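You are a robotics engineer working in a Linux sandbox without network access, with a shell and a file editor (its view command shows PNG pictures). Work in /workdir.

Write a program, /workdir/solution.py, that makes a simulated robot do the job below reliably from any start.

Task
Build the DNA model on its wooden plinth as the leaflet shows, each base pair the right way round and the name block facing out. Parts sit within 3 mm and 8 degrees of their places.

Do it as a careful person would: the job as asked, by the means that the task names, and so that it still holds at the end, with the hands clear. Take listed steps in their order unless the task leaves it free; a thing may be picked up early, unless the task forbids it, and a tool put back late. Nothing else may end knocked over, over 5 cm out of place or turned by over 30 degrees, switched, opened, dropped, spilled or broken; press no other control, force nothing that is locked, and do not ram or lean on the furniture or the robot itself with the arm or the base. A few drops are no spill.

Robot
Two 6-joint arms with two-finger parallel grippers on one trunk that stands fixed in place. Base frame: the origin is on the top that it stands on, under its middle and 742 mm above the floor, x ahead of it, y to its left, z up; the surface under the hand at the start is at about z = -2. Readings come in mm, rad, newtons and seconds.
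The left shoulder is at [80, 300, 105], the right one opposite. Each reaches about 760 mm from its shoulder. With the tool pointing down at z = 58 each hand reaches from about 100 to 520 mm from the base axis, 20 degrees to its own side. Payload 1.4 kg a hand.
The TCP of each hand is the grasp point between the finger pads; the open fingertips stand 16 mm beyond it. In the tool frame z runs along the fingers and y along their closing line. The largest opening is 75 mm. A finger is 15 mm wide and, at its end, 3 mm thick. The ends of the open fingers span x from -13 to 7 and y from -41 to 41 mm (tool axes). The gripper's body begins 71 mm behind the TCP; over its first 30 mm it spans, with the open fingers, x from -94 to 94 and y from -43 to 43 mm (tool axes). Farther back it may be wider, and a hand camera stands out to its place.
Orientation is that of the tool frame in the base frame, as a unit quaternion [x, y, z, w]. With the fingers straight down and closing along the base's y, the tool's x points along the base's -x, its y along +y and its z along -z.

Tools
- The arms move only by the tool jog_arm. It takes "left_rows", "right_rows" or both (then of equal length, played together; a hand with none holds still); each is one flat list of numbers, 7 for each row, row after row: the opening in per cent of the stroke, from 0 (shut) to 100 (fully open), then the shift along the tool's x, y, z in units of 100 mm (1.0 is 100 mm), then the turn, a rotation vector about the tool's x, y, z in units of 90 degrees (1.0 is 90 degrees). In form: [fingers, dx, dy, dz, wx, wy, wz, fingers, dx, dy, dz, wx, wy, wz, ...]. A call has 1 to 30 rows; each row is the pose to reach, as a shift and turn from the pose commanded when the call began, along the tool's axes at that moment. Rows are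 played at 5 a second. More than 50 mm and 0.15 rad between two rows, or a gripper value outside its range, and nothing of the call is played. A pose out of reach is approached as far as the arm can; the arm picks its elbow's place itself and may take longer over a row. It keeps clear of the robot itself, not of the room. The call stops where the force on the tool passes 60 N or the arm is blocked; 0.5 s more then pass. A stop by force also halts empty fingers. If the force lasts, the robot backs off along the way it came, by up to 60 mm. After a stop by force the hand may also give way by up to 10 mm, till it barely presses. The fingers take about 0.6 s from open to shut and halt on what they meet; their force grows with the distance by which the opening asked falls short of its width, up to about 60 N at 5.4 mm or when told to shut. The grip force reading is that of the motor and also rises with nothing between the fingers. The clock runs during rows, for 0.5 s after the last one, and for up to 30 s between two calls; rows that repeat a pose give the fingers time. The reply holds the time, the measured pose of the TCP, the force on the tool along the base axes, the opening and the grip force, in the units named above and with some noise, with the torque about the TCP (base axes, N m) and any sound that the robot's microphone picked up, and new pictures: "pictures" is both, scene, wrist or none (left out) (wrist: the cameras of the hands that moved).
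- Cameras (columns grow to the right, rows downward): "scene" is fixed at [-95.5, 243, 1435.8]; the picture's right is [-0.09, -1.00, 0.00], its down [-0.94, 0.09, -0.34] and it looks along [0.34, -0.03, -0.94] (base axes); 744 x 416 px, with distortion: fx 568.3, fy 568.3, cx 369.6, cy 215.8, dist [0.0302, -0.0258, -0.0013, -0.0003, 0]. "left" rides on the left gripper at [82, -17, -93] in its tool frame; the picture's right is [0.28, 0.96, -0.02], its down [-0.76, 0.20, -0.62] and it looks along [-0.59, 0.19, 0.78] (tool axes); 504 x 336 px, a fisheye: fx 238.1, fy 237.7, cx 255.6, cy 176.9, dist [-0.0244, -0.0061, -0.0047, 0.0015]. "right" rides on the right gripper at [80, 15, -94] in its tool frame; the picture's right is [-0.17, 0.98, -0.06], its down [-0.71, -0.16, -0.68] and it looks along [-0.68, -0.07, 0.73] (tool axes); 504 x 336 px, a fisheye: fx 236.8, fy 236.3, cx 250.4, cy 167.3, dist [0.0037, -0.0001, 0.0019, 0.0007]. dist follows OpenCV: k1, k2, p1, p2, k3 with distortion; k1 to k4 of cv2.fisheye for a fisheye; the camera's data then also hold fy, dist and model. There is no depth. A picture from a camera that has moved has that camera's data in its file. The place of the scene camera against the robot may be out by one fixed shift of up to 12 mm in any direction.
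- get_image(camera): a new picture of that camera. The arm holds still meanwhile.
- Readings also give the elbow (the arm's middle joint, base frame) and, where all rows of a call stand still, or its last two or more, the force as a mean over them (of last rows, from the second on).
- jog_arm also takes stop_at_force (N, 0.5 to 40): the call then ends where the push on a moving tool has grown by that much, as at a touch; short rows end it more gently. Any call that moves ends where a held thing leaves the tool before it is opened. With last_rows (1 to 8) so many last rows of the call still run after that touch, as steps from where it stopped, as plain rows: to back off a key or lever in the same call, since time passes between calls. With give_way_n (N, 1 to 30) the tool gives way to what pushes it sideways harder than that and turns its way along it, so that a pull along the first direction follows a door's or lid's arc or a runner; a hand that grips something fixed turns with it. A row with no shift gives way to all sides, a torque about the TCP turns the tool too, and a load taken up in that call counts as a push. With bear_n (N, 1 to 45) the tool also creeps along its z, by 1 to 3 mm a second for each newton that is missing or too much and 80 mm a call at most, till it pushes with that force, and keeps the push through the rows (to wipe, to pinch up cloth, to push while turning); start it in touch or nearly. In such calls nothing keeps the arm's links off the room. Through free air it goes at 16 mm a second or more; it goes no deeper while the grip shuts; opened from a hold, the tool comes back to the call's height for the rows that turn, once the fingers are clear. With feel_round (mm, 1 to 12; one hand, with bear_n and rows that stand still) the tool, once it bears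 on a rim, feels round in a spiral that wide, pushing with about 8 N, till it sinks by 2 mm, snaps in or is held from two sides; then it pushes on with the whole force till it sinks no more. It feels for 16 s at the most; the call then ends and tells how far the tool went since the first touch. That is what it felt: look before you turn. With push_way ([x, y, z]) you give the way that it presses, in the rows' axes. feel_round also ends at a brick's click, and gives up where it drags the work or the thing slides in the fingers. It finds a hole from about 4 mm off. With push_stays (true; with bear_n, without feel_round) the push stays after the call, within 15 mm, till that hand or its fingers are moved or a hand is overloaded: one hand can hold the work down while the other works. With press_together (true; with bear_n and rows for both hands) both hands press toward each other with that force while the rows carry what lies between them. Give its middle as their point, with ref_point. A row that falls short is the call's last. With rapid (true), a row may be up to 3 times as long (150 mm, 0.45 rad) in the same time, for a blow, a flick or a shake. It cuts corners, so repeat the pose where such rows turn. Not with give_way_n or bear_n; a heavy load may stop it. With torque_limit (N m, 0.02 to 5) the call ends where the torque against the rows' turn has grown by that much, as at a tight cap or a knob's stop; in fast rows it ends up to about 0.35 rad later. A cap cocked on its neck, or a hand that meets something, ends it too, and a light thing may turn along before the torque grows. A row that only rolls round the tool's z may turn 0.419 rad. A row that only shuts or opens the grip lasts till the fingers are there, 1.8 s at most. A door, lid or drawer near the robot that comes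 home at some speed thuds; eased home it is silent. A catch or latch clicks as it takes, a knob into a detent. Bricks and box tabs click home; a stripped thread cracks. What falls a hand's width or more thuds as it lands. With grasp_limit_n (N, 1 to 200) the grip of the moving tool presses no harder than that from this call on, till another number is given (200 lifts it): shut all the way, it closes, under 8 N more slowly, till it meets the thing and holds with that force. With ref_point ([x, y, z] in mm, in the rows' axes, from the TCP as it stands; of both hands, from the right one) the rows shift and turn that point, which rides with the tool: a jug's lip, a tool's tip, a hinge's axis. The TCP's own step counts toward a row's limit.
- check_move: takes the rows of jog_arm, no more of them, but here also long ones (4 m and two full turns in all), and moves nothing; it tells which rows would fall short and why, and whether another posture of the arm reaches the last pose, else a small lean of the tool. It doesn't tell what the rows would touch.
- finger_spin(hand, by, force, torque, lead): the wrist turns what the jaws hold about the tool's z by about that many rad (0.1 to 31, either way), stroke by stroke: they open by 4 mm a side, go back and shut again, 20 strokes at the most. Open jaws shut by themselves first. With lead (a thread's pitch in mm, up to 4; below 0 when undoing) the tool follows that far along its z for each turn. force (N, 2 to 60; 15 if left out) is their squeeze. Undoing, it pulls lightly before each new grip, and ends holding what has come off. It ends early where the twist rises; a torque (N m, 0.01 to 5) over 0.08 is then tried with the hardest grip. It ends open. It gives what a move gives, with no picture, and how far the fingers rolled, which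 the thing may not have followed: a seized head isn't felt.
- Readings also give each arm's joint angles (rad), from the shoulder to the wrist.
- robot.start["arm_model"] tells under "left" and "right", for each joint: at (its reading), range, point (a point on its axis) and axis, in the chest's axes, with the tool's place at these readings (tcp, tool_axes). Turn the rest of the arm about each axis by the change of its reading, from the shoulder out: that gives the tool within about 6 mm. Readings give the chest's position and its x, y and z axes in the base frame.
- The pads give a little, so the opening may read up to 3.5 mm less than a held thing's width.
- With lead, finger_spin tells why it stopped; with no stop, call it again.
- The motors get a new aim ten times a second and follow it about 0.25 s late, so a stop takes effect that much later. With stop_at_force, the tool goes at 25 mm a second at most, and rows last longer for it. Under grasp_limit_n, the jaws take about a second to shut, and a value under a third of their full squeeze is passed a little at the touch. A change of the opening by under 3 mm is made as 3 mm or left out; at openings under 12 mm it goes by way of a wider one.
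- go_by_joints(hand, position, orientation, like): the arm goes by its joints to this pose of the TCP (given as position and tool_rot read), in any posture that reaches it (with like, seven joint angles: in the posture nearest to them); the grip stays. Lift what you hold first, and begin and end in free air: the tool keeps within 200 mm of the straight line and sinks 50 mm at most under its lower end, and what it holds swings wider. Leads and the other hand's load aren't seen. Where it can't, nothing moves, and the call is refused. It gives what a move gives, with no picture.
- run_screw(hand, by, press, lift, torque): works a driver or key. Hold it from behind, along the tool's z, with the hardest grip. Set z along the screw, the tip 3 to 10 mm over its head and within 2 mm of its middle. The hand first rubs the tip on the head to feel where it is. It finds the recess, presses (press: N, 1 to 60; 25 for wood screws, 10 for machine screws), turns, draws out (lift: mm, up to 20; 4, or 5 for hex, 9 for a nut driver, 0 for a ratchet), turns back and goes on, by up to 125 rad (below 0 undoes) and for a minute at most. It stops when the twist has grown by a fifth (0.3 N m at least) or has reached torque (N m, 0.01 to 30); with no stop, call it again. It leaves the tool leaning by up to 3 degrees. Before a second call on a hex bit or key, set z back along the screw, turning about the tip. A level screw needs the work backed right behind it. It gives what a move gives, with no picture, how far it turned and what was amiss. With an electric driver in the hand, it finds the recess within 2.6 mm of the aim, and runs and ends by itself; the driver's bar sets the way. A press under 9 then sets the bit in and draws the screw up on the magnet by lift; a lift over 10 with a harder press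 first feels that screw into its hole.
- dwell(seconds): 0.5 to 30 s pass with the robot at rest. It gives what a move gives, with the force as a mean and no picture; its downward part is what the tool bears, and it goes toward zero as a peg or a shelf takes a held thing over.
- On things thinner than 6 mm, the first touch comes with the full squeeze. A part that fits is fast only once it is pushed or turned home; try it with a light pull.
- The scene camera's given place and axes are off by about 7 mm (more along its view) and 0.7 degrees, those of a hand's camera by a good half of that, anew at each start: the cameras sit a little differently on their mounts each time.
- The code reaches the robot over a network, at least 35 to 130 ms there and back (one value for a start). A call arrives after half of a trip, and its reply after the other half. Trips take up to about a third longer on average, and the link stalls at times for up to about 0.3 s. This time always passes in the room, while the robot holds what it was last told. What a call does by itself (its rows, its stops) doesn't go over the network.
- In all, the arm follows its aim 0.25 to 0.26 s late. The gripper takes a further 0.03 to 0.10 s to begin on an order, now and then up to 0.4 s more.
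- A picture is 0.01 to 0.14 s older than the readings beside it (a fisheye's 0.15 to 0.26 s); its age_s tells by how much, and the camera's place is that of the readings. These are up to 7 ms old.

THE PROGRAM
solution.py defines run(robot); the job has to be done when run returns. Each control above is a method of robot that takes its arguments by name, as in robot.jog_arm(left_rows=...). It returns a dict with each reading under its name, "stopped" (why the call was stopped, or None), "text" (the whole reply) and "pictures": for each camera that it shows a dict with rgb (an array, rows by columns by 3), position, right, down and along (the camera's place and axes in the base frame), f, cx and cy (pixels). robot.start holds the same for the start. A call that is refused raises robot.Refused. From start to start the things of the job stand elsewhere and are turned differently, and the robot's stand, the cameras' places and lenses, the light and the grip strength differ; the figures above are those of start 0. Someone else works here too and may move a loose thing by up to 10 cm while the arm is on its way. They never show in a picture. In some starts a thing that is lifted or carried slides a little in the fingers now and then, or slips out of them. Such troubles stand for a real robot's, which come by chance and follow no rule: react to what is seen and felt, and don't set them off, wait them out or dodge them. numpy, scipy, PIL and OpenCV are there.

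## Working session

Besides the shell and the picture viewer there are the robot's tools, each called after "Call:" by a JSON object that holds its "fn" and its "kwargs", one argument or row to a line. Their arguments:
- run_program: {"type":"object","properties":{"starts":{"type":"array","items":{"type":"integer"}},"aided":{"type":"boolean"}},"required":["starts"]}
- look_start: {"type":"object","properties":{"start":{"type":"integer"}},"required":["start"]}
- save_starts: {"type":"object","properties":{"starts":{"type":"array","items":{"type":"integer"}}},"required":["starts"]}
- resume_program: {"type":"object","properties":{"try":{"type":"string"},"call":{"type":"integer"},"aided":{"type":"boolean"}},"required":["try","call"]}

Start 0 reads:
clock: 0.0
left_position: [396.2, 296.8, 116.8]
left_tool_rot: [-0.001, 1.0, -0.001, -0.009]
left_contact_force: [0.6, 0.3, -0.4]
left_torque: [0.04, 0.01, -0.01]
left_finger_gap: 75.0
left_finger_force: 0.1
left_joint angles: [0.007, 0.44, 0.0, 1.321, 1.396, 1.569, 0.009]
left_elbow: [192.0, 299.0, 343.9]
right_position: [397.0, -296.5, 121.3]
right_tool_rot: [0.0, 1.0, 0.002, -0.013]
right_contact_force: [-0.4, 0.3, -0.3]
right_torque: [-0.01, 0.01, -0.03]
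right_finger_gap: 75.0
right_finger_force: 0.0
right_joint angles: [0.007, 0.454, 0.0, 1.286, 1.428, 1.567, 0.009]
right_elbow: [195.9, -299.0, 342.1]
chest position: [-0.0, 0.0, 105.0]
chest axes: [[1.0, 0.0, 0.0], [0.0, 1.0, 0.0], [0.0, 0.0, 1.0]]
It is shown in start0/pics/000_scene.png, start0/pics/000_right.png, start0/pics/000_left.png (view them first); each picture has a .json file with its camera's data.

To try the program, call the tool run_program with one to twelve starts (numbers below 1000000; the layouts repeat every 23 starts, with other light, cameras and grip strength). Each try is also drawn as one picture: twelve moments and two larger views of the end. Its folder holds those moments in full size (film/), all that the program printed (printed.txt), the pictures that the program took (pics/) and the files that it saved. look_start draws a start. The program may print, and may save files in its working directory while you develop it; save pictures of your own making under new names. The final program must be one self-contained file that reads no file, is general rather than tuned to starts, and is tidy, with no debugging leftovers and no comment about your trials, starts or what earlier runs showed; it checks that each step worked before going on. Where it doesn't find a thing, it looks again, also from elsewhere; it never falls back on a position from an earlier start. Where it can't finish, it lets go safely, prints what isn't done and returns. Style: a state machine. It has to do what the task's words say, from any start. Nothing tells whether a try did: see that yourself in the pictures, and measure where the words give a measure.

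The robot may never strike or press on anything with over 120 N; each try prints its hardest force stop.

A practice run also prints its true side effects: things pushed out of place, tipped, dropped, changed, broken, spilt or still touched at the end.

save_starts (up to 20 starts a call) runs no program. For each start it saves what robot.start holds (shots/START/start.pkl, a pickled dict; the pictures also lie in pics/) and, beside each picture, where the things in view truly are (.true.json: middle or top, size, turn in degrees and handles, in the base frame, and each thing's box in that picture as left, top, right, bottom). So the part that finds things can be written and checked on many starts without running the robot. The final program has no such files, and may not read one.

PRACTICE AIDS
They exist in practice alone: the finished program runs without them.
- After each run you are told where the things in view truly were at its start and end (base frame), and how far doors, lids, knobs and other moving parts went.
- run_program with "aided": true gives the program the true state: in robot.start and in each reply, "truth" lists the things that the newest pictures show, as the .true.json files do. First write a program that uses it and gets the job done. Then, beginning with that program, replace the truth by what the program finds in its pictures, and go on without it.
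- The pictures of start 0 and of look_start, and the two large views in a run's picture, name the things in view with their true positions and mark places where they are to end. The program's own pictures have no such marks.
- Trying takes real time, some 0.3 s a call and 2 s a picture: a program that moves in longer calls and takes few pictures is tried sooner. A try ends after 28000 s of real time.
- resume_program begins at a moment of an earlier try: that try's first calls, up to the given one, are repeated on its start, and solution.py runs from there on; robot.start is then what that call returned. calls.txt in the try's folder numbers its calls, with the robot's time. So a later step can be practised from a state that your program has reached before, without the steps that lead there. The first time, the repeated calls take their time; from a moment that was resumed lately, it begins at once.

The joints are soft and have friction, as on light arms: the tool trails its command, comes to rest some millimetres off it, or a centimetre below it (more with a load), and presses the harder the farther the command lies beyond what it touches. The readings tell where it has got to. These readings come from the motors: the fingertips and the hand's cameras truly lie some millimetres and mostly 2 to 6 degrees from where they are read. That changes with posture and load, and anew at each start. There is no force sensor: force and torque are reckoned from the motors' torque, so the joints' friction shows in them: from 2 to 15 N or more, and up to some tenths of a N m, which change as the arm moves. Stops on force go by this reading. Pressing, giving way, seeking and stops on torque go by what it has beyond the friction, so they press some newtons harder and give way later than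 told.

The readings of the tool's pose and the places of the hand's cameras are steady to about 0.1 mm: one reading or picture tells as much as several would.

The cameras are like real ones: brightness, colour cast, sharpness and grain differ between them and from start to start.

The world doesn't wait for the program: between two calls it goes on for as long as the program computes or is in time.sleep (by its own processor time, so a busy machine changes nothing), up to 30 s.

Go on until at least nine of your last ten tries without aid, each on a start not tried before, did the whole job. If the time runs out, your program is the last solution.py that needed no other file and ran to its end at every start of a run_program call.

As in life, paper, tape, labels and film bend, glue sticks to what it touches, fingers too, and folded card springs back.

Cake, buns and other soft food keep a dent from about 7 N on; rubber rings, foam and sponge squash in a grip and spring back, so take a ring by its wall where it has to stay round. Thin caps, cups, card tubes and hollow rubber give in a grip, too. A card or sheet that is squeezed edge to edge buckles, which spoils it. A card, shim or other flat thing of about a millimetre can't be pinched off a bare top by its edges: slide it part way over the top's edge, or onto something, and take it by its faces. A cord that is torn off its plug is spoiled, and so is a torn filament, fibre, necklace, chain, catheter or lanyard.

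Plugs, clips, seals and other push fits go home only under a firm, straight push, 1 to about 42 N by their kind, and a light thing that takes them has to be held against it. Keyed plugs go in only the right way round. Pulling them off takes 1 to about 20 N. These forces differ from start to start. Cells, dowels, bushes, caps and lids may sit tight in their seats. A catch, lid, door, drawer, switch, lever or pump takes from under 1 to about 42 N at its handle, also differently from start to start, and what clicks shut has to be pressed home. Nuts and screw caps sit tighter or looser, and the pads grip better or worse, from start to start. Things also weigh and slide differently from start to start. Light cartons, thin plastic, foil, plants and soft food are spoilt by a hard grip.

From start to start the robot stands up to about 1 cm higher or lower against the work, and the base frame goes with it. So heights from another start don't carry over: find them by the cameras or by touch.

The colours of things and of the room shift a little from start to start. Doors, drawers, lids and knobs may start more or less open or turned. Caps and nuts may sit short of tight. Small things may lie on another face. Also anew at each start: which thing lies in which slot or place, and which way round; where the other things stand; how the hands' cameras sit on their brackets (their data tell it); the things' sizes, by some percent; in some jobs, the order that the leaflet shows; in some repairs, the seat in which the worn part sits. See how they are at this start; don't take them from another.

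```bash
cd /workdir; ls -laR . | head -50; cat start0/pics/*.json; nproc; free -g; python3 -c "import cv2, numpy, scipy; print(cv2.__version__, numpy.__version__, scipy.__version__)"; python3 --version; pip list 2>/dev/null
```

```text
.:
total 16
drwxr-xr-x  4 agent agent 4096 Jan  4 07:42 .
drwxr-xr-x 22 root  root  4096 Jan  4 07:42 ..
drwxr-xr-x  2 agent agent 4096 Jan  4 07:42 pics
drwxr-xr-x  3 agent agent 4096 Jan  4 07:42 start0

./pics:
total 8
drwxr-xr-x 2 agent agent 4096 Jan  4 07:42 .
drwxr-xr-x 4 agent agent 4096 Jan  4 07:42 ..

./start0:
total 12
drwxr-xr-x 3 agent agent 4096 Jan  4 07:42 .
drwxr-xr-x 4 agent agent 4096 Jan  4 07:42 ..
drwxr-xr-x 2 agent agent 4096 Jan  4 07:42 pics

./start0/pics:
total 848
drwxr-xr-x 2 agent agent   4096 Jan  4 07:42 .
drwxr-xr-x 3 agent agent   4096 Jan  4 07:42 ..
-rw-r--r-- 1 agent agent    272 Jan  1  1970 000_left.json
-rw-r--r-- 1 agent agent 220467 Jan  1  1970 000_left.png
-rw-r--r-- 1 agent agent    271 Jan  1  1970 000_right.json
-rw-r--r-- 1 agent agent 226520 Jan  1  1970 000_right.png
-rw-r--r-- 1 agent agent    277 Jan  1  1970 000_scene.json
-rw-r--r-- 1 agent agent 394809 Jan  1  1970 000_scene.png
{"position": [316.5, 280.0, 210.6], "right": [-0.277, 0.9605, 0.0269], "down": [0.7671, 0.2042, 0.6081], "along": [0.5786, 0.1891, -0.7934], "f": 238.1, "cx": 255.6, "cy": 176.9, "fy": 237.7, "dist": [-0.0244, -0.0061, -0.0047, 0.0015], "model": "fisheye", "age_s": 0.234}{"position": [318.7, -281.8, 217.0], "right": [0.1681, 0.9842, 0.057], "down": [0.7294, -0.163, 0.6644], "along": [0.6632, -0.0701, -0.7452], "f": 236.8, "cx": 250.4, "cy": 167.3, "fy": 236.3, "dist": [0.0037, -0.0001, 0.0019, 0.0007], "model": "fisheye", "age_s": 0.212}{"position": [-95.5, 243.0, 1435.8], "right": [-0.0942, -0.9956, 0.0], "down":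 [-0.9374, 0.0887, -0.3368], "along": [0.3353, -0.0317, -0.9416], "f": 568.3, "cx": 369.6, "cy": 215.8, "fy": 568.3, "dist": [0.0302, -0.0258, -0.0013, -0.0003, 0], "model": "radial", "age_s": 0.107}2
               total        used        free      shared  buff/cache   available
Mem:               3           0           3           0           0           3
Swap:              0           0           0
4.12.0 2.3.5 1.16.1
Python 3.13.15
```

View /workdir/start0/pics/000_scene.png

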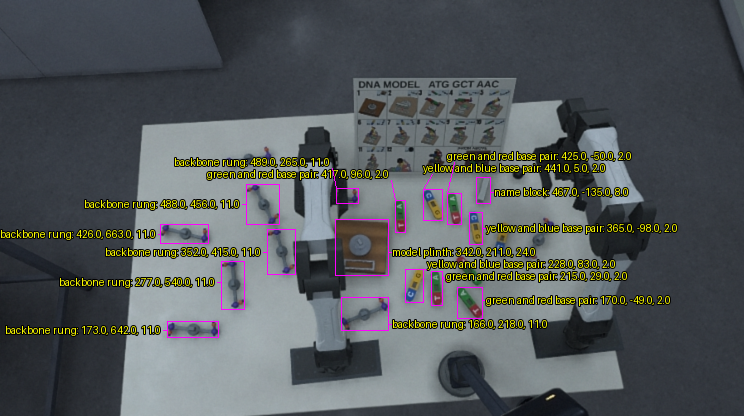

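View /workdir/start0/pics/000_right.png

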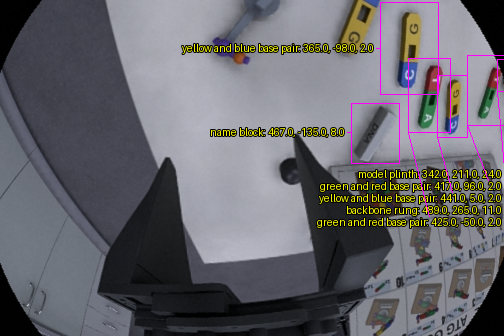

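View /workdir/start0/pics/000_left.png

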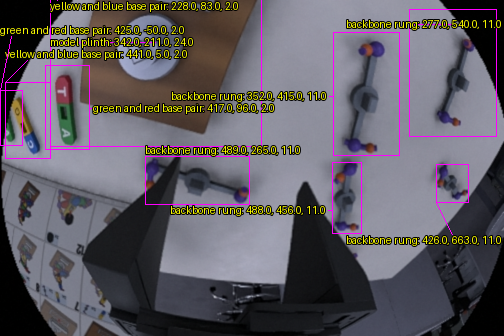

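Call:
{"fn": "save_starts", "kwargs": {
  "starts": [0,1,2,3,4,5,6,7,8,9,10,11,12,13,14,15,16,17,18,19]
}}

```text
shots/0: start.pkl, pics/000_scene.true.json, pics/000_right.true.json, pics/000_left.true.json
shots/1: start.pkl, pics/000_scene.true.json, pics/000_right.true.json, pics/000_left.true.json
shots/2: start.pkl, pics/000_scene.true.json, pics/000_right.true.json, pics/000_left.true.json
shots/3: start.pkl, pics/000_scene.true.json, pics/000_right.true.json, pics/000_left.true.json
shots/4: start.pkl, pics/000_scene.true.json, pics/000_right.true.json, pics/000_left.true.json
shots/5: start.pkl, pics/000_scene.true.json, pics/000_right.true.json, pics/000_left.true.json
shots/6: start.pkl, pics/000_scene.true.json, pics/000_right.true.json, pics/000_left.true.json
shots/7: start.pkl, pics/000_scene.true.json, pics/000_right.true.json, pics/000_left.true.json
shots/8: start.pkl, pics/000_scene.true.json, pics/000_right.true.json, pics/000_left.true.json
shots/9: start.pkl, pics/000_scene.true.json, pics/000_right.true.json, pics/000_left.true.json
shots/10: start.pkl, pics/000_scene.true.json, pics/000_right.true.json, pics/000_left.true.json
shots/11: start.pkl, pics/000_scene.true.json, pics/000_right.true.json, pics/000_left.true.json
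shots/12: start.pkl, pics/000_scene.true.json, pics/000_right.true.json, pics/000_left.true.json
shots/13: start.pkl, pics/000_scene.true.json, pics/000_right.true.json, pics/000_left.true.json
shots/14: start.pkl, pics/000_scene.true.json, pics/000_right.true.json, pics/000_left.true.json
shots/15: start.pkl, pics/000_scene.true.json, pics/000_right.true.json, pics/000_left.true.json
shots/16: start.pkl, pics/000_scene.true.json, pics/000_right.true.json, pics/000_left.true.json
shots/17: start.pkl, pics/000_scene.true.json, pics/000_right.true.json, pics/000_left.true.json
shots/18: start.pkl, pics/000_scene.true.json, pics/000_right.true.json, pics/000_left.true.json
shots/19: start.pkl, pics/000_scene.true.json, pics/000_right.true.json, pics/000_left.true.json
```

Call:
{"fn": "look_start", "kwargs": {
  "start": 1
}}

```text
clock: 0.0
left_position: [398.1, 296.2, 116.6]
left_tool_rot: [0.0, 1.0, -0.003, -0.005]
left_contact_force: [0.3, -1.1, 0.4]
left_torque: [0.0, 0.01, 0.02]
left_finger_gap: 75.0
left_finger_force: 0.1
left_joint angles: [0.007, 0.442, 0.0, 1.321, 1.391, 1.562, 0.007]
left_elbow: [192.9, 299.1, 344.1]
right_position: [395.9, -296.6, 122.1]
right_tool_rot: [0.001, 1.0, 0.002, -0.015]
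right_contact_force: [0.4, 0.5, -0.1]
right_torque: [0.0, -0.02, 0.02]
right_finger_gap: 75.0
right_finger_force: 0.1
right_joint angles: [0.007, 0.452, 0.0, 1.286, 1.433, 1.566, 0.009]
right_elbow: [194.9, -299.1, 341.9]
chest position: [0.1, 0.1, 104.9]
chest axes: [[1.0, 0.0, 0.0], [0.0, 1.0, 0.0], [0.0, 0.0, 1.0]]
pictures: runs/002_start1/pics/000_scene.png, runs/002_start1/pics/000_right.png, runs/002_start1/pics/000_left.png
```

```bash
cd /workdir; ls shots/0 shots/0/pics; cat shots/0/pics/000_scene.true.json; echo; python3 -c "
import pickle
d=pickle.load(open('shots/0/start.pkl','rb'))
for k,v in d.items():
    if k=='pictures':
        for c,p in v.items(): print(c,{a:(b if a!='rgb' else b.shape) for a,b in p.items()})
    else: print(k,repr(v))
"
```

```text
shots/0:
pics
start.pkl

shots/0/pics:
000_left.json
000_left.png
000_left.true.json
000_right.json
000_right.png
000_right.true.json
000_scene.json
000_scene.png
000_scene.true.json
{"time_s": 0.0, "things": [{"name": "model plinth", "centre": [342.0, 211.0, 24.0], "size": [138.0, 138.0, 52.0], "yaw": -99.0, "tilt": 0, "foot_top_z": [-2.0, 50.0], "box": [335, 219, 388, 275]}, {"name": "name block", "centre": [467.0, -135.0, 8.0], "size": [69.0, 16.0, 20.0], "yaw": -24.0, "tilt": 0, "foot_top_z": [-2.0, 18.0], "box": [476, 177, 490, 203]}, {"name": "backbone rung", "centre": [166.0, 218.0, 11.0], "size": [125.0, 47.0, 26.0], "yaw": -75.0, "tilt": 0, "foot_top_z": [-2.0, 24.0], "box": [341, 297, 388, 330]}, {"name": "green and red base pair", "centre": [170.0, -49.0, 2.0], "size": [87.0, 22.0, 9.0], "yaw": 29.0, "tilt": 0, "foot_top_z": [-2.0, 7.0], "box": [457, 287, 482, 318]}, {"name": "backbone rung", "centre": [352.0, 415.0, 11.0], "size": [125.0, 47.0, 26.0], "yaw": 11.0, "tilt": 0, "foot_top_z": [-2.0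, 24.0], "box": [267, 229, 295, 274]}, {"name": "green and red base pair", "centre": [417.0, 96.0, 2.0], "size": [87.0, 22.0, 9.0], "yaw": -2.0, "tilt": 0, "foot_top_z": [-2.0, 7.0], "box": [395, 200, 405, 232]}, {"name": "backbone rung", "centre": [277.0, 540.0, 11.0], "size": [125.0, 47.0, 26.0], "yaw": 3.0, "tilt": 0, "foot_top_z": [-2.0, 24.0], "box": [221, 261, 244, 309]}, {"name": "yellow and blue base pair", "centre": [228.0, 83.0, 2.0], "size": [87.0, 22.0, 9.0], "yaw": -29.0, "tilt": 0, "foot_top_z": [-2.0, 7.0], "box": [405, 269, 423, 302]}, {"name": "backbone rung", "centre": [173.0, 642.0, 11.0], "size": [125.0, 47.0, 26.0], "yaw": -102.0, "tilt": 0, "foot_top_z": [-2.0, 24.0], "box": [167, 321, 218, 337]}, {"name": "yellow and blue base pair", "centre": [441.0, 5.0, 2.0], "size": [87.0, 22.0, 9.0], "yaw": -162.0, "tilt": 0, "foot_top_z": [-2.0, 7.0], "box": [423, 189, 442, 220]}, {"name": "backbone rung", "centre": [489.0, 265.0, 11.0], "size": [125.0, 47.0, 26.0], "yaw": 77.0, "tilt": 0, "foot_top_z": [-2.0, 24.0], "box": [336, 188, 358, 203]}, {"name": "yellow and blue base pair", "centre": [365.0, -98.0, 2.0], "size": [87.0, 22.0, 9.0], "yaw": -179.0, "tilt": 0, "foot_top_z": [-2.0, 7.0], "box": [469, 212, 482, 244]}, {"name": "backbone rung", "centre": [488.0, 456.0, 11.0], "size": [125.0, 47.0, 26.0], "yaw": 22.0, "tilt": 0, "foot_top_z": [-2.0, 24.0], "box": [246, 184, 279, 224]}, {"name": "green and red base pair", "centre": [215.0, 29.0, 2.0], "size": [87.0, 22.0, 9.0], "yaw": -3.0, "tilt": 0, "foot_top_z": [-2.0, 7.0], "box": [431, 271, 442, 305]}, {"name": "backbone rung", "centre": [426.0, 663.0, 11.0], "size": [125.0, 47.0, 26.0], "yaw": 69.0, "tilt": 0, "foot_top_z": [-2.0, 24.0], "box": [160, 224, 208, 243]}, {"name": "green and red base pair",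 "centre": [425.0, -50.0, 2.0], "size": [87.0, 22.0, 9.0], "yaw": 2.0, "tilt": 0, "foot_top_z": [-2.0, 7.0], "box": [447, 193, 461, 224]}]}
stopped None
text 'clock: 0.0\nleft_position: [396.2, 296.8, 116.8]\nleft_tool_rot: [-0.001, 1.0, -0.001, -0.009]\nleft_contact_force: [0.6, 0.3, -0.4]\nleft_torque: [0.04, 0.01, -0.01]\nleft_finger_gap: 75.0\nleft_finger_force: 0.1\nleft_joint angles: [0.007, 0.44, 0.0, 1.321, 1.396, 1.569, 0.009]\nleft_elbow: [192.0, 299.0, 343.9]\nright_position: [397.0, -296.5, 121.3]\nright_tool_rot: [0.0, 1.0, 0.002, -0.013]\nright_contact_force: [-0.4, 0.3, -0.3]\nright_torque: [-0.01, 0.01, -0.03]\nright_finger_gap: 75.0\nright_finger_force: 0.0\nright_joint angles: [0.007, 0.454, 0.0, 1.286, 1.428, 1.567, 0.009]\nright_elbow: [195.9, -299.0, 342.1]\nchest position: [-0.0, 0.0, 105.0]\nchest axes: [[1.0, 0.0, 0.0], [0.0, 1.0, 0.0], [0.0, 0.0, 1.0]]'
clock 0.0
left_position [396.2, 296.8, 116.8]
left_tool_rot [-0.001, 1.0, -0.001, -0.009]
left_contact_force [0.6, 0.3, -0.4]
left_torque [0.04, 0.01, -0.01]
left_finger_gap 75.0
left_finger_force 0.1
left_joint angles [0.007, 0.44, 0.0, 1.321, 1.396, 1.569, 0.009]
left_elbow [192.0, 299.0, 343.9]
right_position [397.0, -296.5, 121.3]
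right_tool_rot [0.0, 1.0, 0.002, -0.013]
right_contact_force [-0.4, 0.3, -0.3]
right_torque [-0.01, 0.01, -0.03]
right_finger_gap 75.0
right_finger_force 0.0
right_joint angles [0.007, 0.454, 0.0, 1.286, 1.428, 1.567, 0.009]
right_elbow [195.9, -299.0, 342.1]
chest position [-0.0, 0.0, 105.0]
chest axes [[1.0, 0.0, 0.0], [0.0, 1.0, 0.0], [0.0, 0.0, 1.0]]
scene {'position': array([ -95.5,  243. , 1435.8]), 'right': array([-0.0942, -0.9956,  0.    ]), 'down': array([-0.9374,  0.0887, -0.3368]), 'along': array([ 0.3353, -0.0317, -0.9416]), 'f': 568.3, 'cx': 369.6, 'cy': 215.8, 'fy': 568.3, 'dist': array([ 0.0302, -0.0258, -0.0013, -0.0003,  0.    ]), 'model': 'radial', 'age_s': 0.107, 'rgb': (416, 744, 3)}
right {'position': array([ 318.7, -281.8,  217. ]), 'right': array([0.1681, 0.9842, 0.057 ]), 'down': array([ 0.7294, -0.163 ,  0.6644]), 'along': array([ 0.6632, -0.0701, -0.7452]), 'f': 236.8, 'cx': 250.4, 'cy': 167.3, 'fy': 236.3, 'dist': array([ 0.0037, -0.0001,  0.0019,  0.0007]), 'model': 'fisheye', 'age_s': 0.212, 'rgb': (336, 504, 3)}
left {'position': array([316.5, 280. , 210.6]), 'right': array([-0.277 ,  0.9605,  0.0269]), 'down': array([0.7671, 0.2042, 0.6081]), 'along': array([ 0.5786,  0.1891, -0.7934]), 'f': 238.1, 'cx': 255.6, 'cy': 176.9, 'fy': 237.7, 'dist': array([-0.0244, -0.0061, -0.0047,  0.0015]), 'model': 'fisheye', 'age_s': 0.234, 'rgb': (336, 504, 3)}
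arm_model {'left': {'at': [0.00698, 0.44, 0.0, 1.32174, 1.39679, 1.56835, 0.00803], 'range': [[-2.58309, 3.01942], [-1.53589, 2.05949], [0.0, 0.0], [0.03491, 3.05433], [-1.53589, 1.53589], [0.03491, 3.10669], [-2.05949, 2.05949]], 'point': [[60.0, 300.0, -40.9], [80.0, 299.8, 0.0], [80.0, 299.8, 0.0], [192.4, 299.0, 238.9], [444.4, 297.3, 251.3], [482.6, 297.0, 176.7], [442.5, 297.2, 142.0]], 'axis': [[0.0, 0.0, -1.0], [0.0071, 1.0, 0.0], [0.0, 0.0, 0.0], [0.0071, 1.0, 0.0], [0.0071, 1.0, 0.0], [0.9998, -0.0071, -0.0168], [0.0168, 0.0022, 0.9999]], 'slides': [False, False, False, False, False, False, False], 'tcp': [396.3, 296.9, 11.8], 'tool_axes': [[-0.9999, -0.001, 0.0168], [-0.0011, 1.0, -0.0022], [-0.0168, -0.0022, -0.9999]]}, 'right': {'at': [0.0075, 0.45326, 0.0, 1.28631, 1.42768, 1.56748, 0.00803], 'range': [[-2.58309, 3.01942], [-1.53589, 2.05949], [0.0, 0.0], [0.03491, 3.05433], [-1.53589, 1.53589], [0.03491, 3.10669], [-2.05949, 2.05949]], 'point': [[60.0, -300.0, -40.9], [80.0, -299.8, 0.0], [80.0, -299.8, 0.0], [195.6, -299.0, 237.4], [447.2, -297.1, 255.4], [484.8, -296.8, 180.4], [444.4, -297.0, 146.1]], 'axis': [[0.0, 0.0, 1.0], [-0.0075, 1.0, 0.0], [0.0, 0.0, 0.0], [-0.0075, 1.0, 0.0], [-0.0075, 1.0, 0.0], [-0.9996, -0.0075, 0.0257], [-0.0257, 0.0032, -0.9997]], 'slides': [False, False, False, False, False, False, False], 'tcp': [397.0, -296.6, 16.3], 'tool_axes': [[-0.9997, 0.0005, 0.0257], [0.0006, 1.0, 0.0032], [-0.0257, 0.0032, -0.9997]]}}
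```

View /workdir/runs/002_start1/pics/000_scene.png

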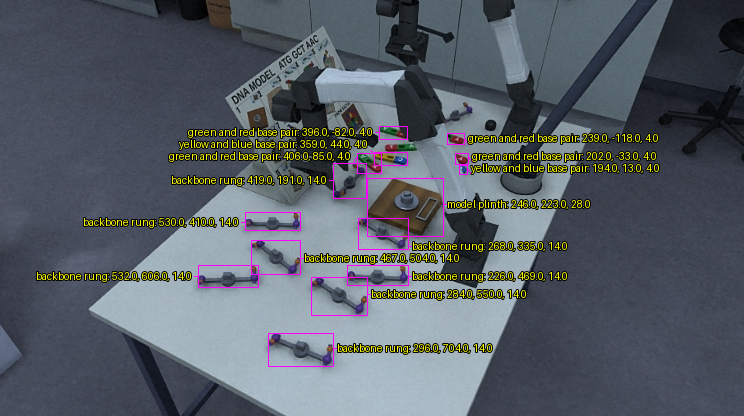

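```bash
cd /workdir; mkdir -p dev view; cat > dev/mont.py <<'E'
import pickle,cv2,numpy as np,sys
for g in range(0,20,6):
    ims=[]
    for s in range(g,min(g+6,20)):
        d=pickle.load(open(f'shots/{s}/start.pkl','rb'))
        im=d['pictures']['scene']['rgb'][:,:,::-1].copy()
        p=d['pictures']['scene']
        print(s,im.shape,p['position'],p['along'],p['f'],d['left_position'],d['right_position'],d['pictures']['left']['rgb'].shape,d['pictures']['left']['f'],d['pictures']['left']['model'])
        im=cv2.resize(im,(744,416))
        cv2.putText(im,str(s),(5,25),0,1,(0,255,255),2)
        ims.append(im)
    while len(ims)<6: ims.append(ims[0]*0)
    cv2.imwrite(f'view/scenes{g}.png',np.vstack([np.hstack(ims[i:i+2]) for i in (0,2,4)]))
E
python3 dev/mont.py
```

```text
0 (416, 744, 3) [ -95.5  243.  1435.8] [ 0.3353 -0.0317 -0.9416] 568.3 [396.2, 296.8, 116.8] [397.0, -296.5, 121.3] (336, 504, 3) 238.1 fisheye
1 (416, 744, 3) [ -66.4 1261.2  983.9] [ 0.2939 -0.6742 -0.6775] 562.6 [398.1, 296.2, 116.6] [395.9, -296.6, 122.1] (336, 504, 3) 231.5 fisheye
2 (416, 744, 3) [ -4.8 433.  901.1] [ 0.2775 -0.4858 -0.8288] 395.8 [396.6, 296.3, 117.7] [252.2, -486.2, 122.3] (336, 504, 3) 231.5 fisheye
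3 (416, 744, 3) [ -382.6 -1119.3   873.3] [ 0.5309  0.6169 -0.581 ] 551.6 [397.3, 296.6, 114.4] [398.2, -296.9, 120.8] (336, 504, 3) 253.7 fisheye
4 (416, 744, 3) [-376.1  704.   943.4] [ 0.5353 -0.5373 -0.6517] 557.1 [397.3, 296.4, 116.8] [396.8, -296.2, 121.9] (336, 504, 3) 244.8 fisheye
5 (416, 744, 3) [ -756.9 -1260.4  1172.1] [ 0.5113  0.6063 -0.6091] 562.6 [395.9, 296.8, 121.8] [394.3, -296.4, 122.5] (336, 504, 3) 249.5 fisheye
6 (416, 744, 3) [-101.3  193.9 1466.7] [ 0.3077  0.0102 -0.9514] 557.1 [396.7, 296.6, 113.7] [397.9, -296.2, 120.7] (336, 504, 3) 255.8 fisheye
7 (416, 744, 3) [-35.2 395.8 873.7] [ 0.3325 -0.4908 -0.8053] 465.6 [395.3, 296.4, 116.8] [224.3, -507.6, 121.6] (336, 504, 3) 231.2 fisheye
8 (416, 744, 3) [ -44.4 -233.1  956.4] [ 0.3686  0.4354 -0.8213] 379.5 [397.8, 296.7, 114.8] [396.5, -296.5, 121.4] (336, 504, 3) 246.8 fisheye
9 (416, 744, 3) [-409.9 -655.6 1441.2] [ 0.4455  0.4884 -0.7503] 551.6 [397.7, 296.4, 116.4] [396.3, -296.6, 121.6] (336, 504, 3) 246.4 fisheye
10 (416, 744, 3) [ -395.4 -1133.9  1452. ] [ 0.4171  0.5091 -0.7529] 568.3 [396.5, 296.2, 116.3] [396.1, -296.5, 121.8] (336, 504, 3) 249.5 fisheye
11 (416, 744, 3) [ 85.1 440.3 954.3] [ 0.2331 -0.4941 -0.8376] 460.5 [398.1, 296.3, 115.7] [175.7, -535.4, 121.4] (336, 504, 3) 261.5 fisheye
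12 (416, 744, 3) [-367.   729.9 1005.7] [ 0.5204 -0.4876 -0.7011] 579.7 [396.1, 296.2, 116.7] [396.9, -296.7, 121.6] (336, 504, 3) 258.4 fisheye
13 (416, 744, 3) [  52.5   47.4 1160.4] [ 0.2974  0.0766 -0.9517] 452.7 [397.3, 296.4, 116.8] [395.7, -296.5, 121.9] (336, 504, 3) 238.7 fisheye
14 (416, 744, 3) [-233.2 1163.  1057.7] [ 0.4129 -0.588  -0.6956] 557.1 [397.0, 296.8, 123.0] [396.4, -296.3, 121.9] (336, 504, 3) 258.3 fisheye
15 (416, 744, 3) [-114.2 1080.1  454.1] [ 0.4591 -0.7883 -0.4096] 562.6 [393.8, 296.8, 118.5] [395.5, -297.0, 121.7] (336, 504, 3) 253.1 fisheye
16 (416, 744, 3) [-246.3 -354.3  774.7] [ 0.511   0.4939 -0.7035] 552.8 [396.9, 296.5, 117.1] [395.0, -296.7, 122.6] (336, 504, 3) 235.0 fisheye
17 (416, 744, 3) [-434.7  922.4  444.9] [ 0.7297 -0.5479 -0.409 ] 556.7 [397.6, 296.0, 114.6] [396.3, -296.7, 121.2] (336, 504, 3) 251.6 fisheye
18 (416, 744, 3) [-77.  487.5 880.1] [ 0.4094 -0.4554 -0.7906] 549.9 [396.9, 296.7, 116.3] [396.4, -297.0, 121.1] (336, 504, 3) 232.4 fisheye
19 (416, 744, 3) [-224.  1038.9  677.8] [ 0.5309 -0.6171 -0.5808] 585.5 [396.6, 296.5, 116.7] [395.1, -296.7, 121.7] (336, 504, 3) 238.9 fisheye
```

View /workdir/view/scenes0.png

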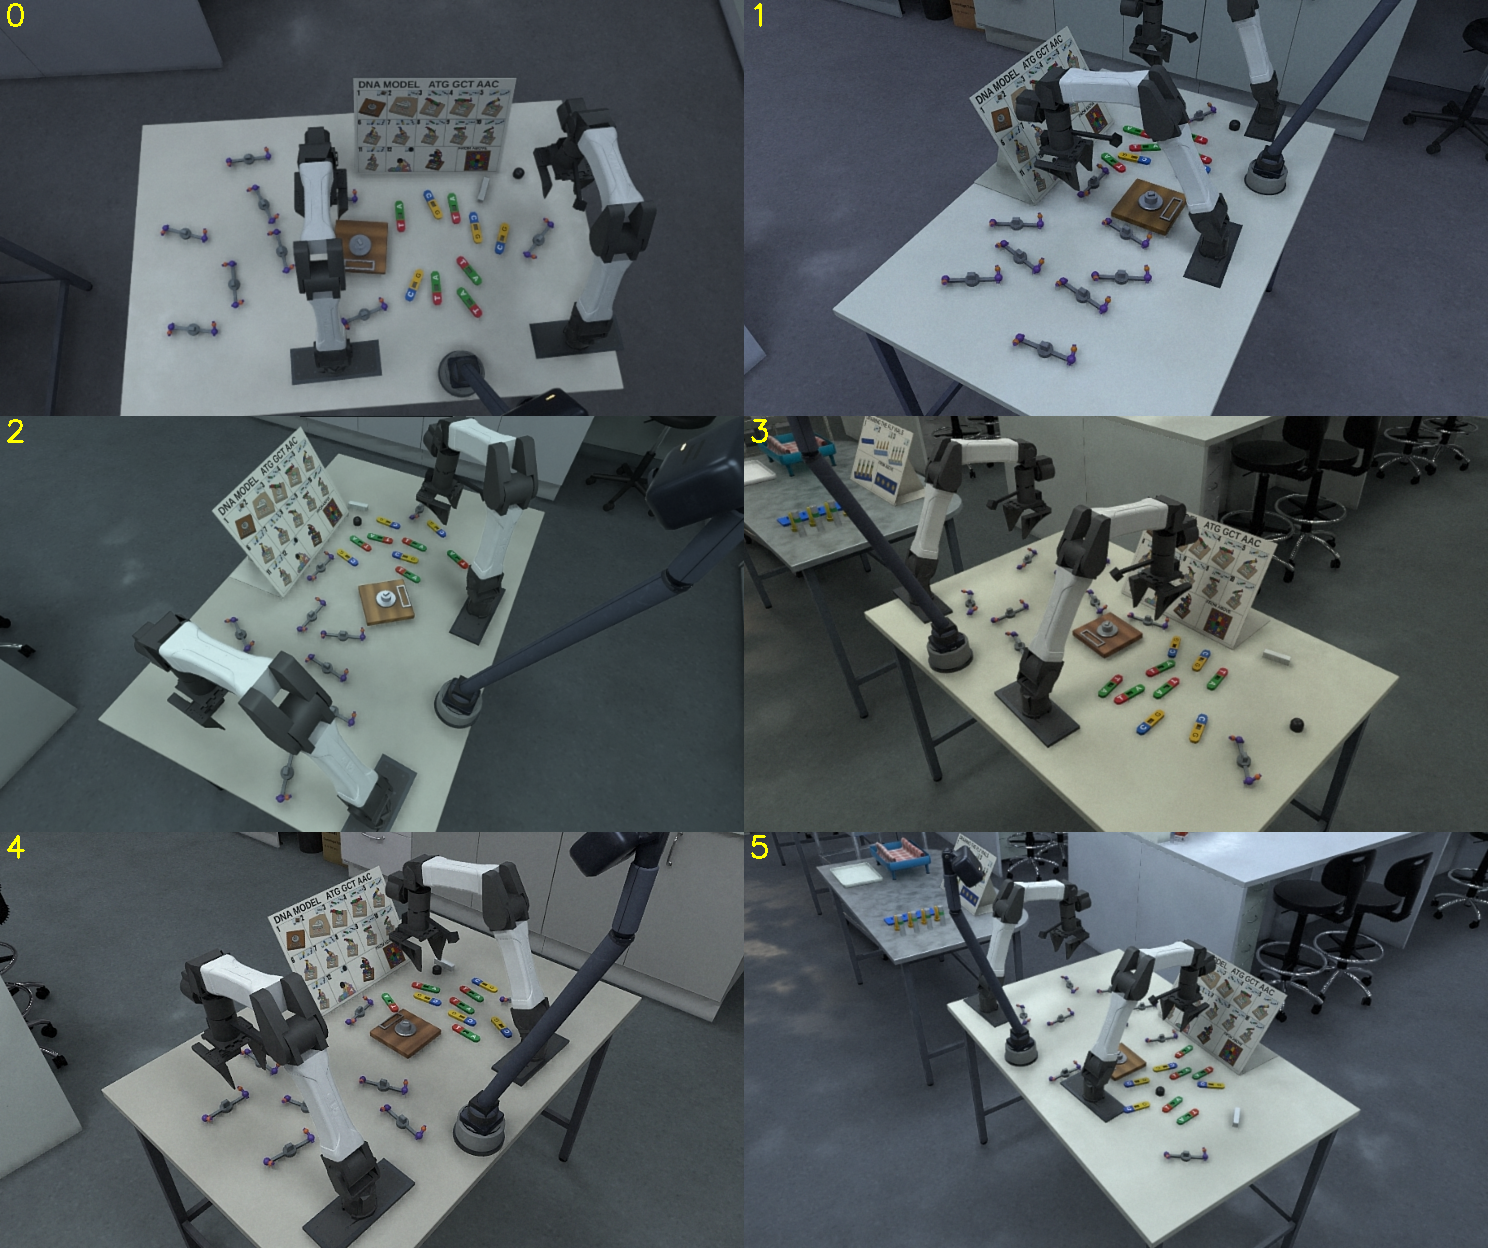

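View /workdir/view/scenes6.png

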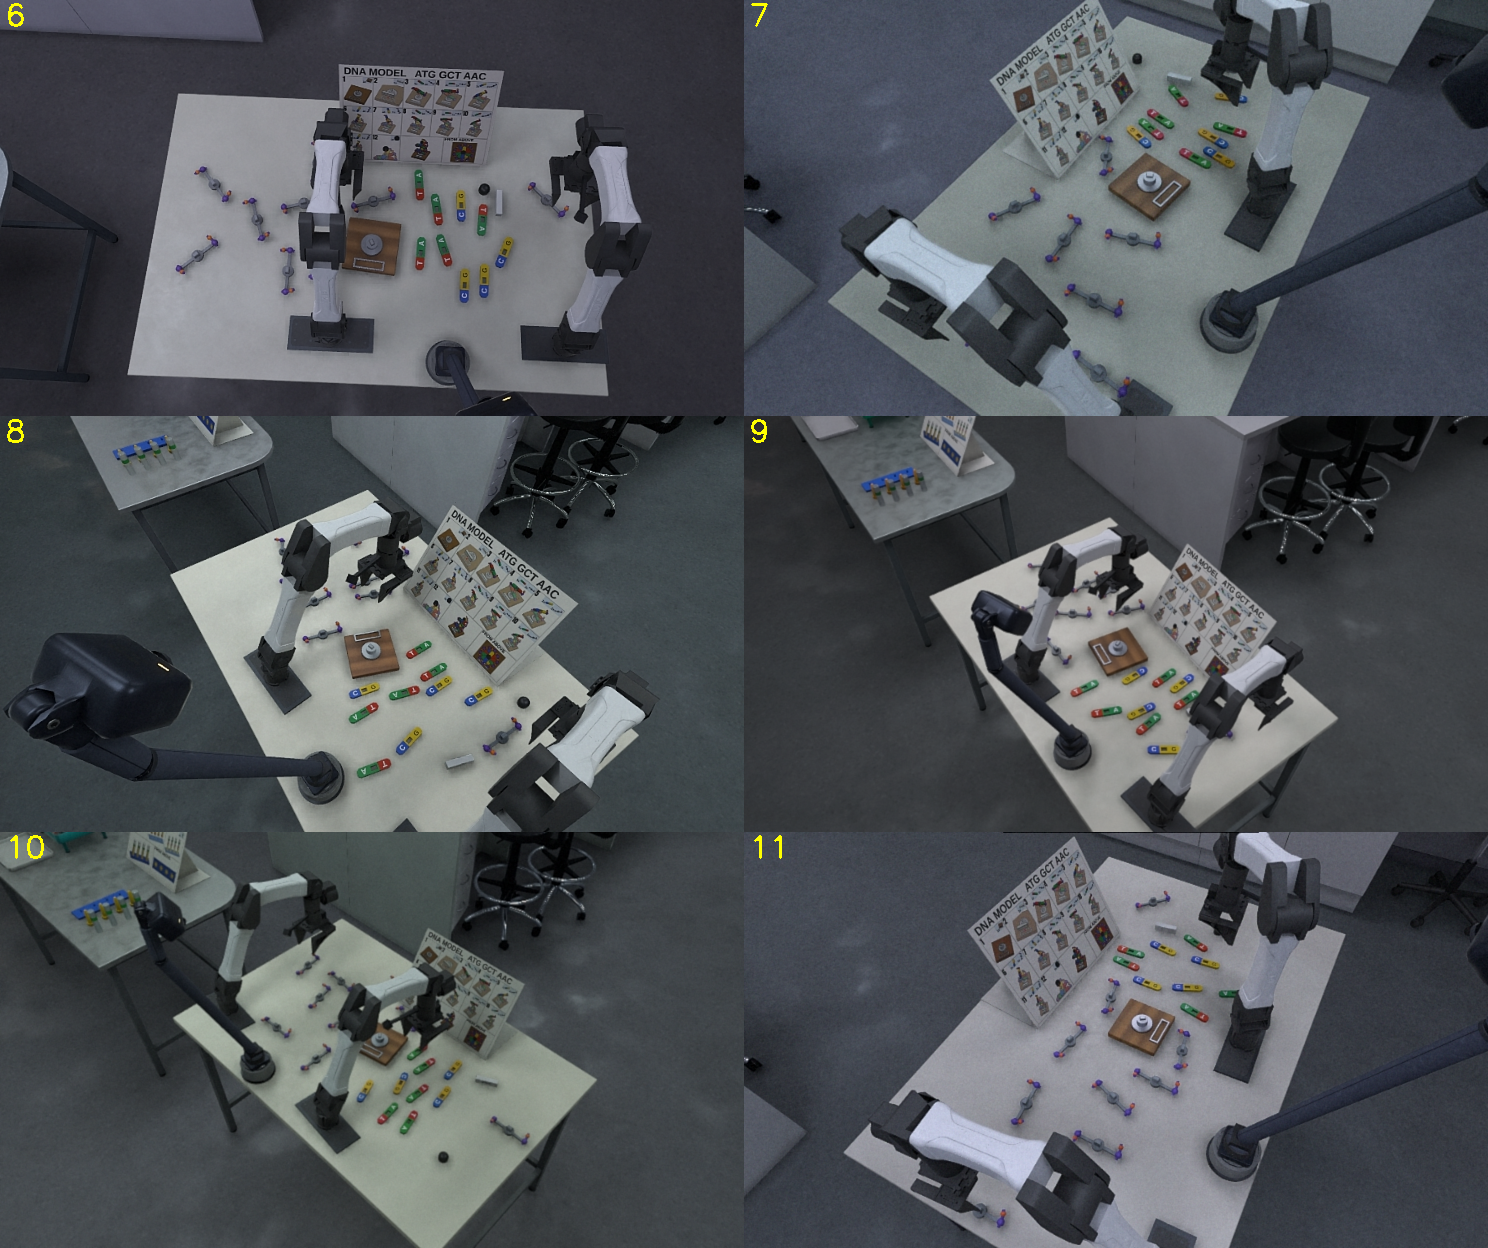

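View /workdir/view/scenes12.png

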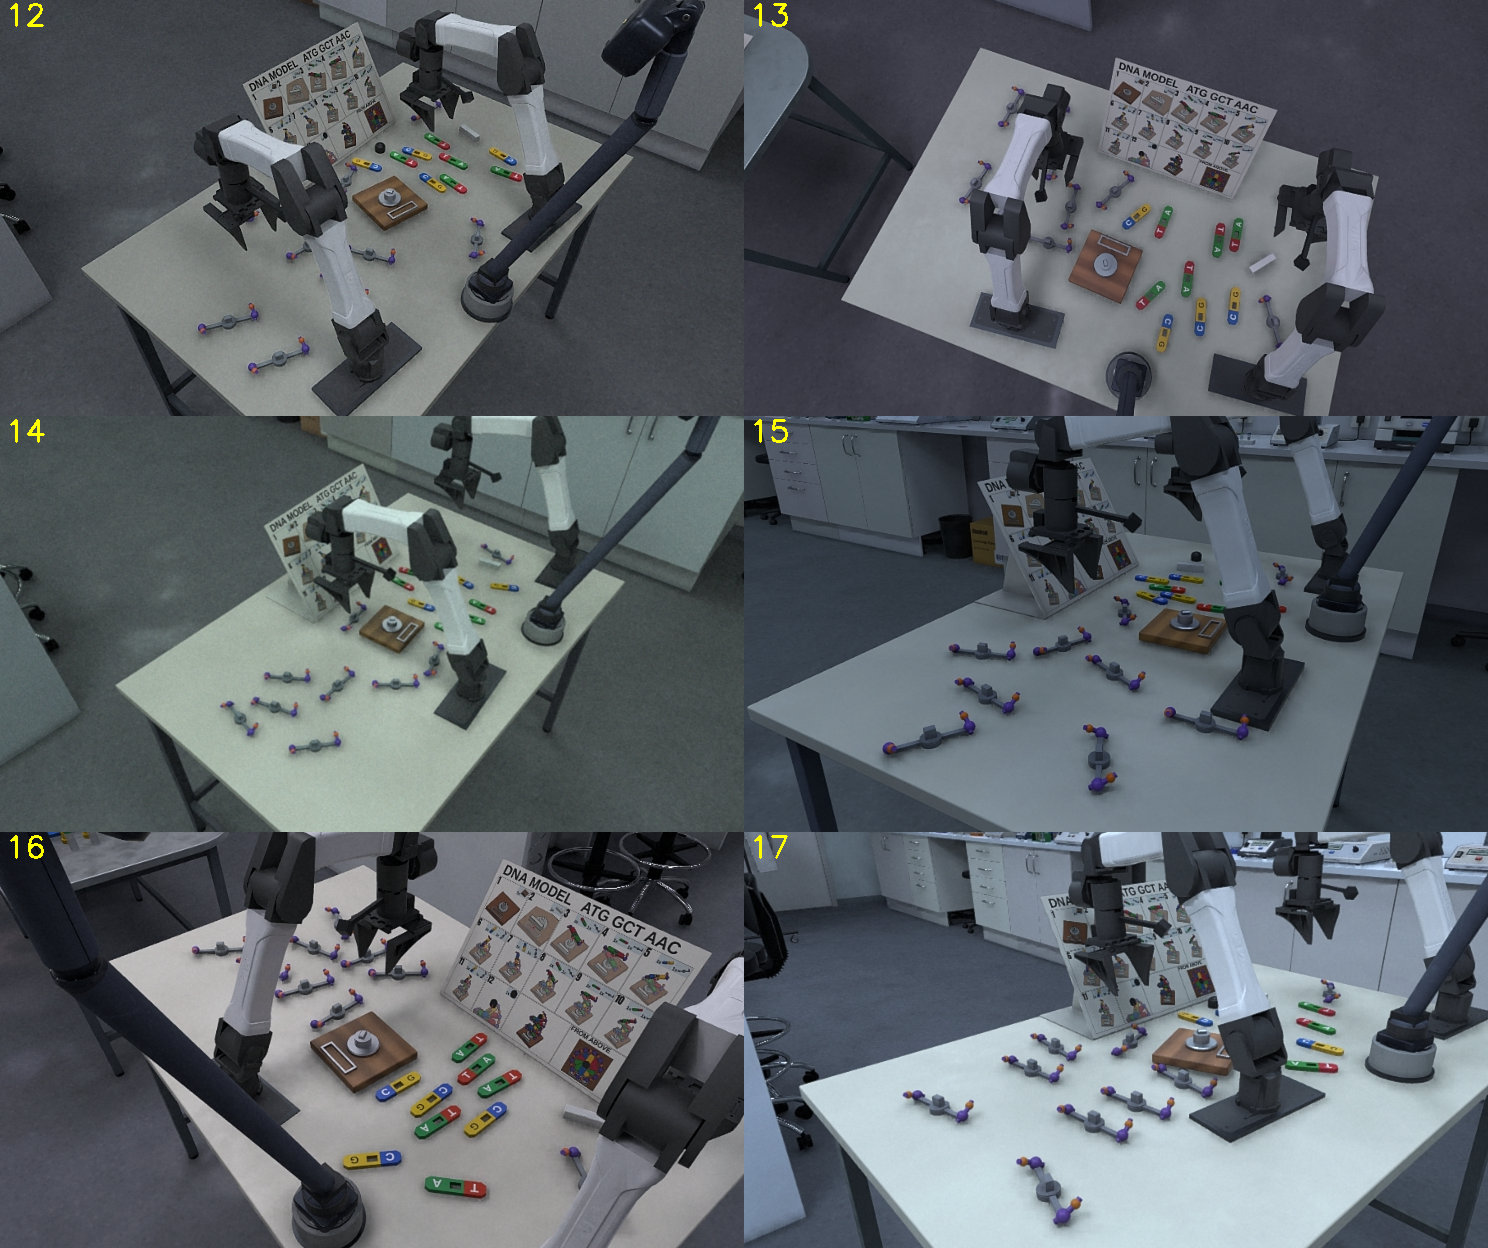

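Call:
{"fn": "save_starts", "kwargs": {
  "starts": [20,21,22,23,24,25,26,27,28,29,30,31,32,33,34,35,36,37,38,39]
}}

```text
shots/20: start.pkl, pics/000_scene.true.json, pics/000_right.true.json, pics/000_left.true.json
shots/21: start.pkl, pics/000_scene.true.json, pics/000_right.true.json, pics/000_left.true.json
shots/22: start.pkl, pics/000_scene.true.json, pics/000_right.true.json, pics/000_left.true.json
shots/23: start.pkl, pics/000_scene.true.json, pics/000_right.true.json, pics/000_left.true.json
shots/24: start.pkl, pics/000_scene.true.json, pics/000_right.true.json, pics/000_left.true.json
shots/25: start.pkl, pics/000_scene.true.json, pics/000_right.true.json, pics/000_left.true.json
shots/26: start.pkl, pics/000_scene.true.json, pics/000_right.true.json, pics/000_left.true.json
shots/27: start.pkl, pics/000_scene.true.json, pics/000_right.true.json, pics/000_left.true.json
shots/28: start.pkl, pics/000_scene.true.json, pics/000_right.true.json, pics/000_left.true.json
shots/29: start.pkl, pics/000_scene.true.json, pics/000_right.true.json, pics/000_left.true.json
shots/30: start.pkl, pics/000_scene.true.json, pics/000_right.true.json, pics/000_left.true.json
shots/31: start.pkl, pics/000_scene.true.json, pics/000_right.true.json, pics/000_left.true.json
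shots/32: start.pkl, pics/000_scene.true.json, pics/000_right.true.json, pics/000_left.true.json
shots/33: start.pkl, pics/000_scene.true.json, pics/000_right.true.json, pics/000_left.true.json
shots/34: start.pkl, pics/000_scene.true.json, pics/000_right.true.json, pics/000_left.true.json
shots/35: start.pkl, pics/000_scene.true.json, pics/000_right.true.json, pics/000_left.true.json
shots/36: start.pkl, pics/000_scene.true.json, pics/000_right.true.json, pics/000_left.true.json
shots/37: start.pkl, pics/000_scene.true.json, pics/000_right.true.json, pics/000_left.true.json
shots/38: start.pkl, pics/000_scene.true.json, pics/000_right.true.json, pics/000_left.true.json
shots/39: start.pkl, pics/000_scene.true.json, pics/000_right.true.json, pics/000_left.true.json
```

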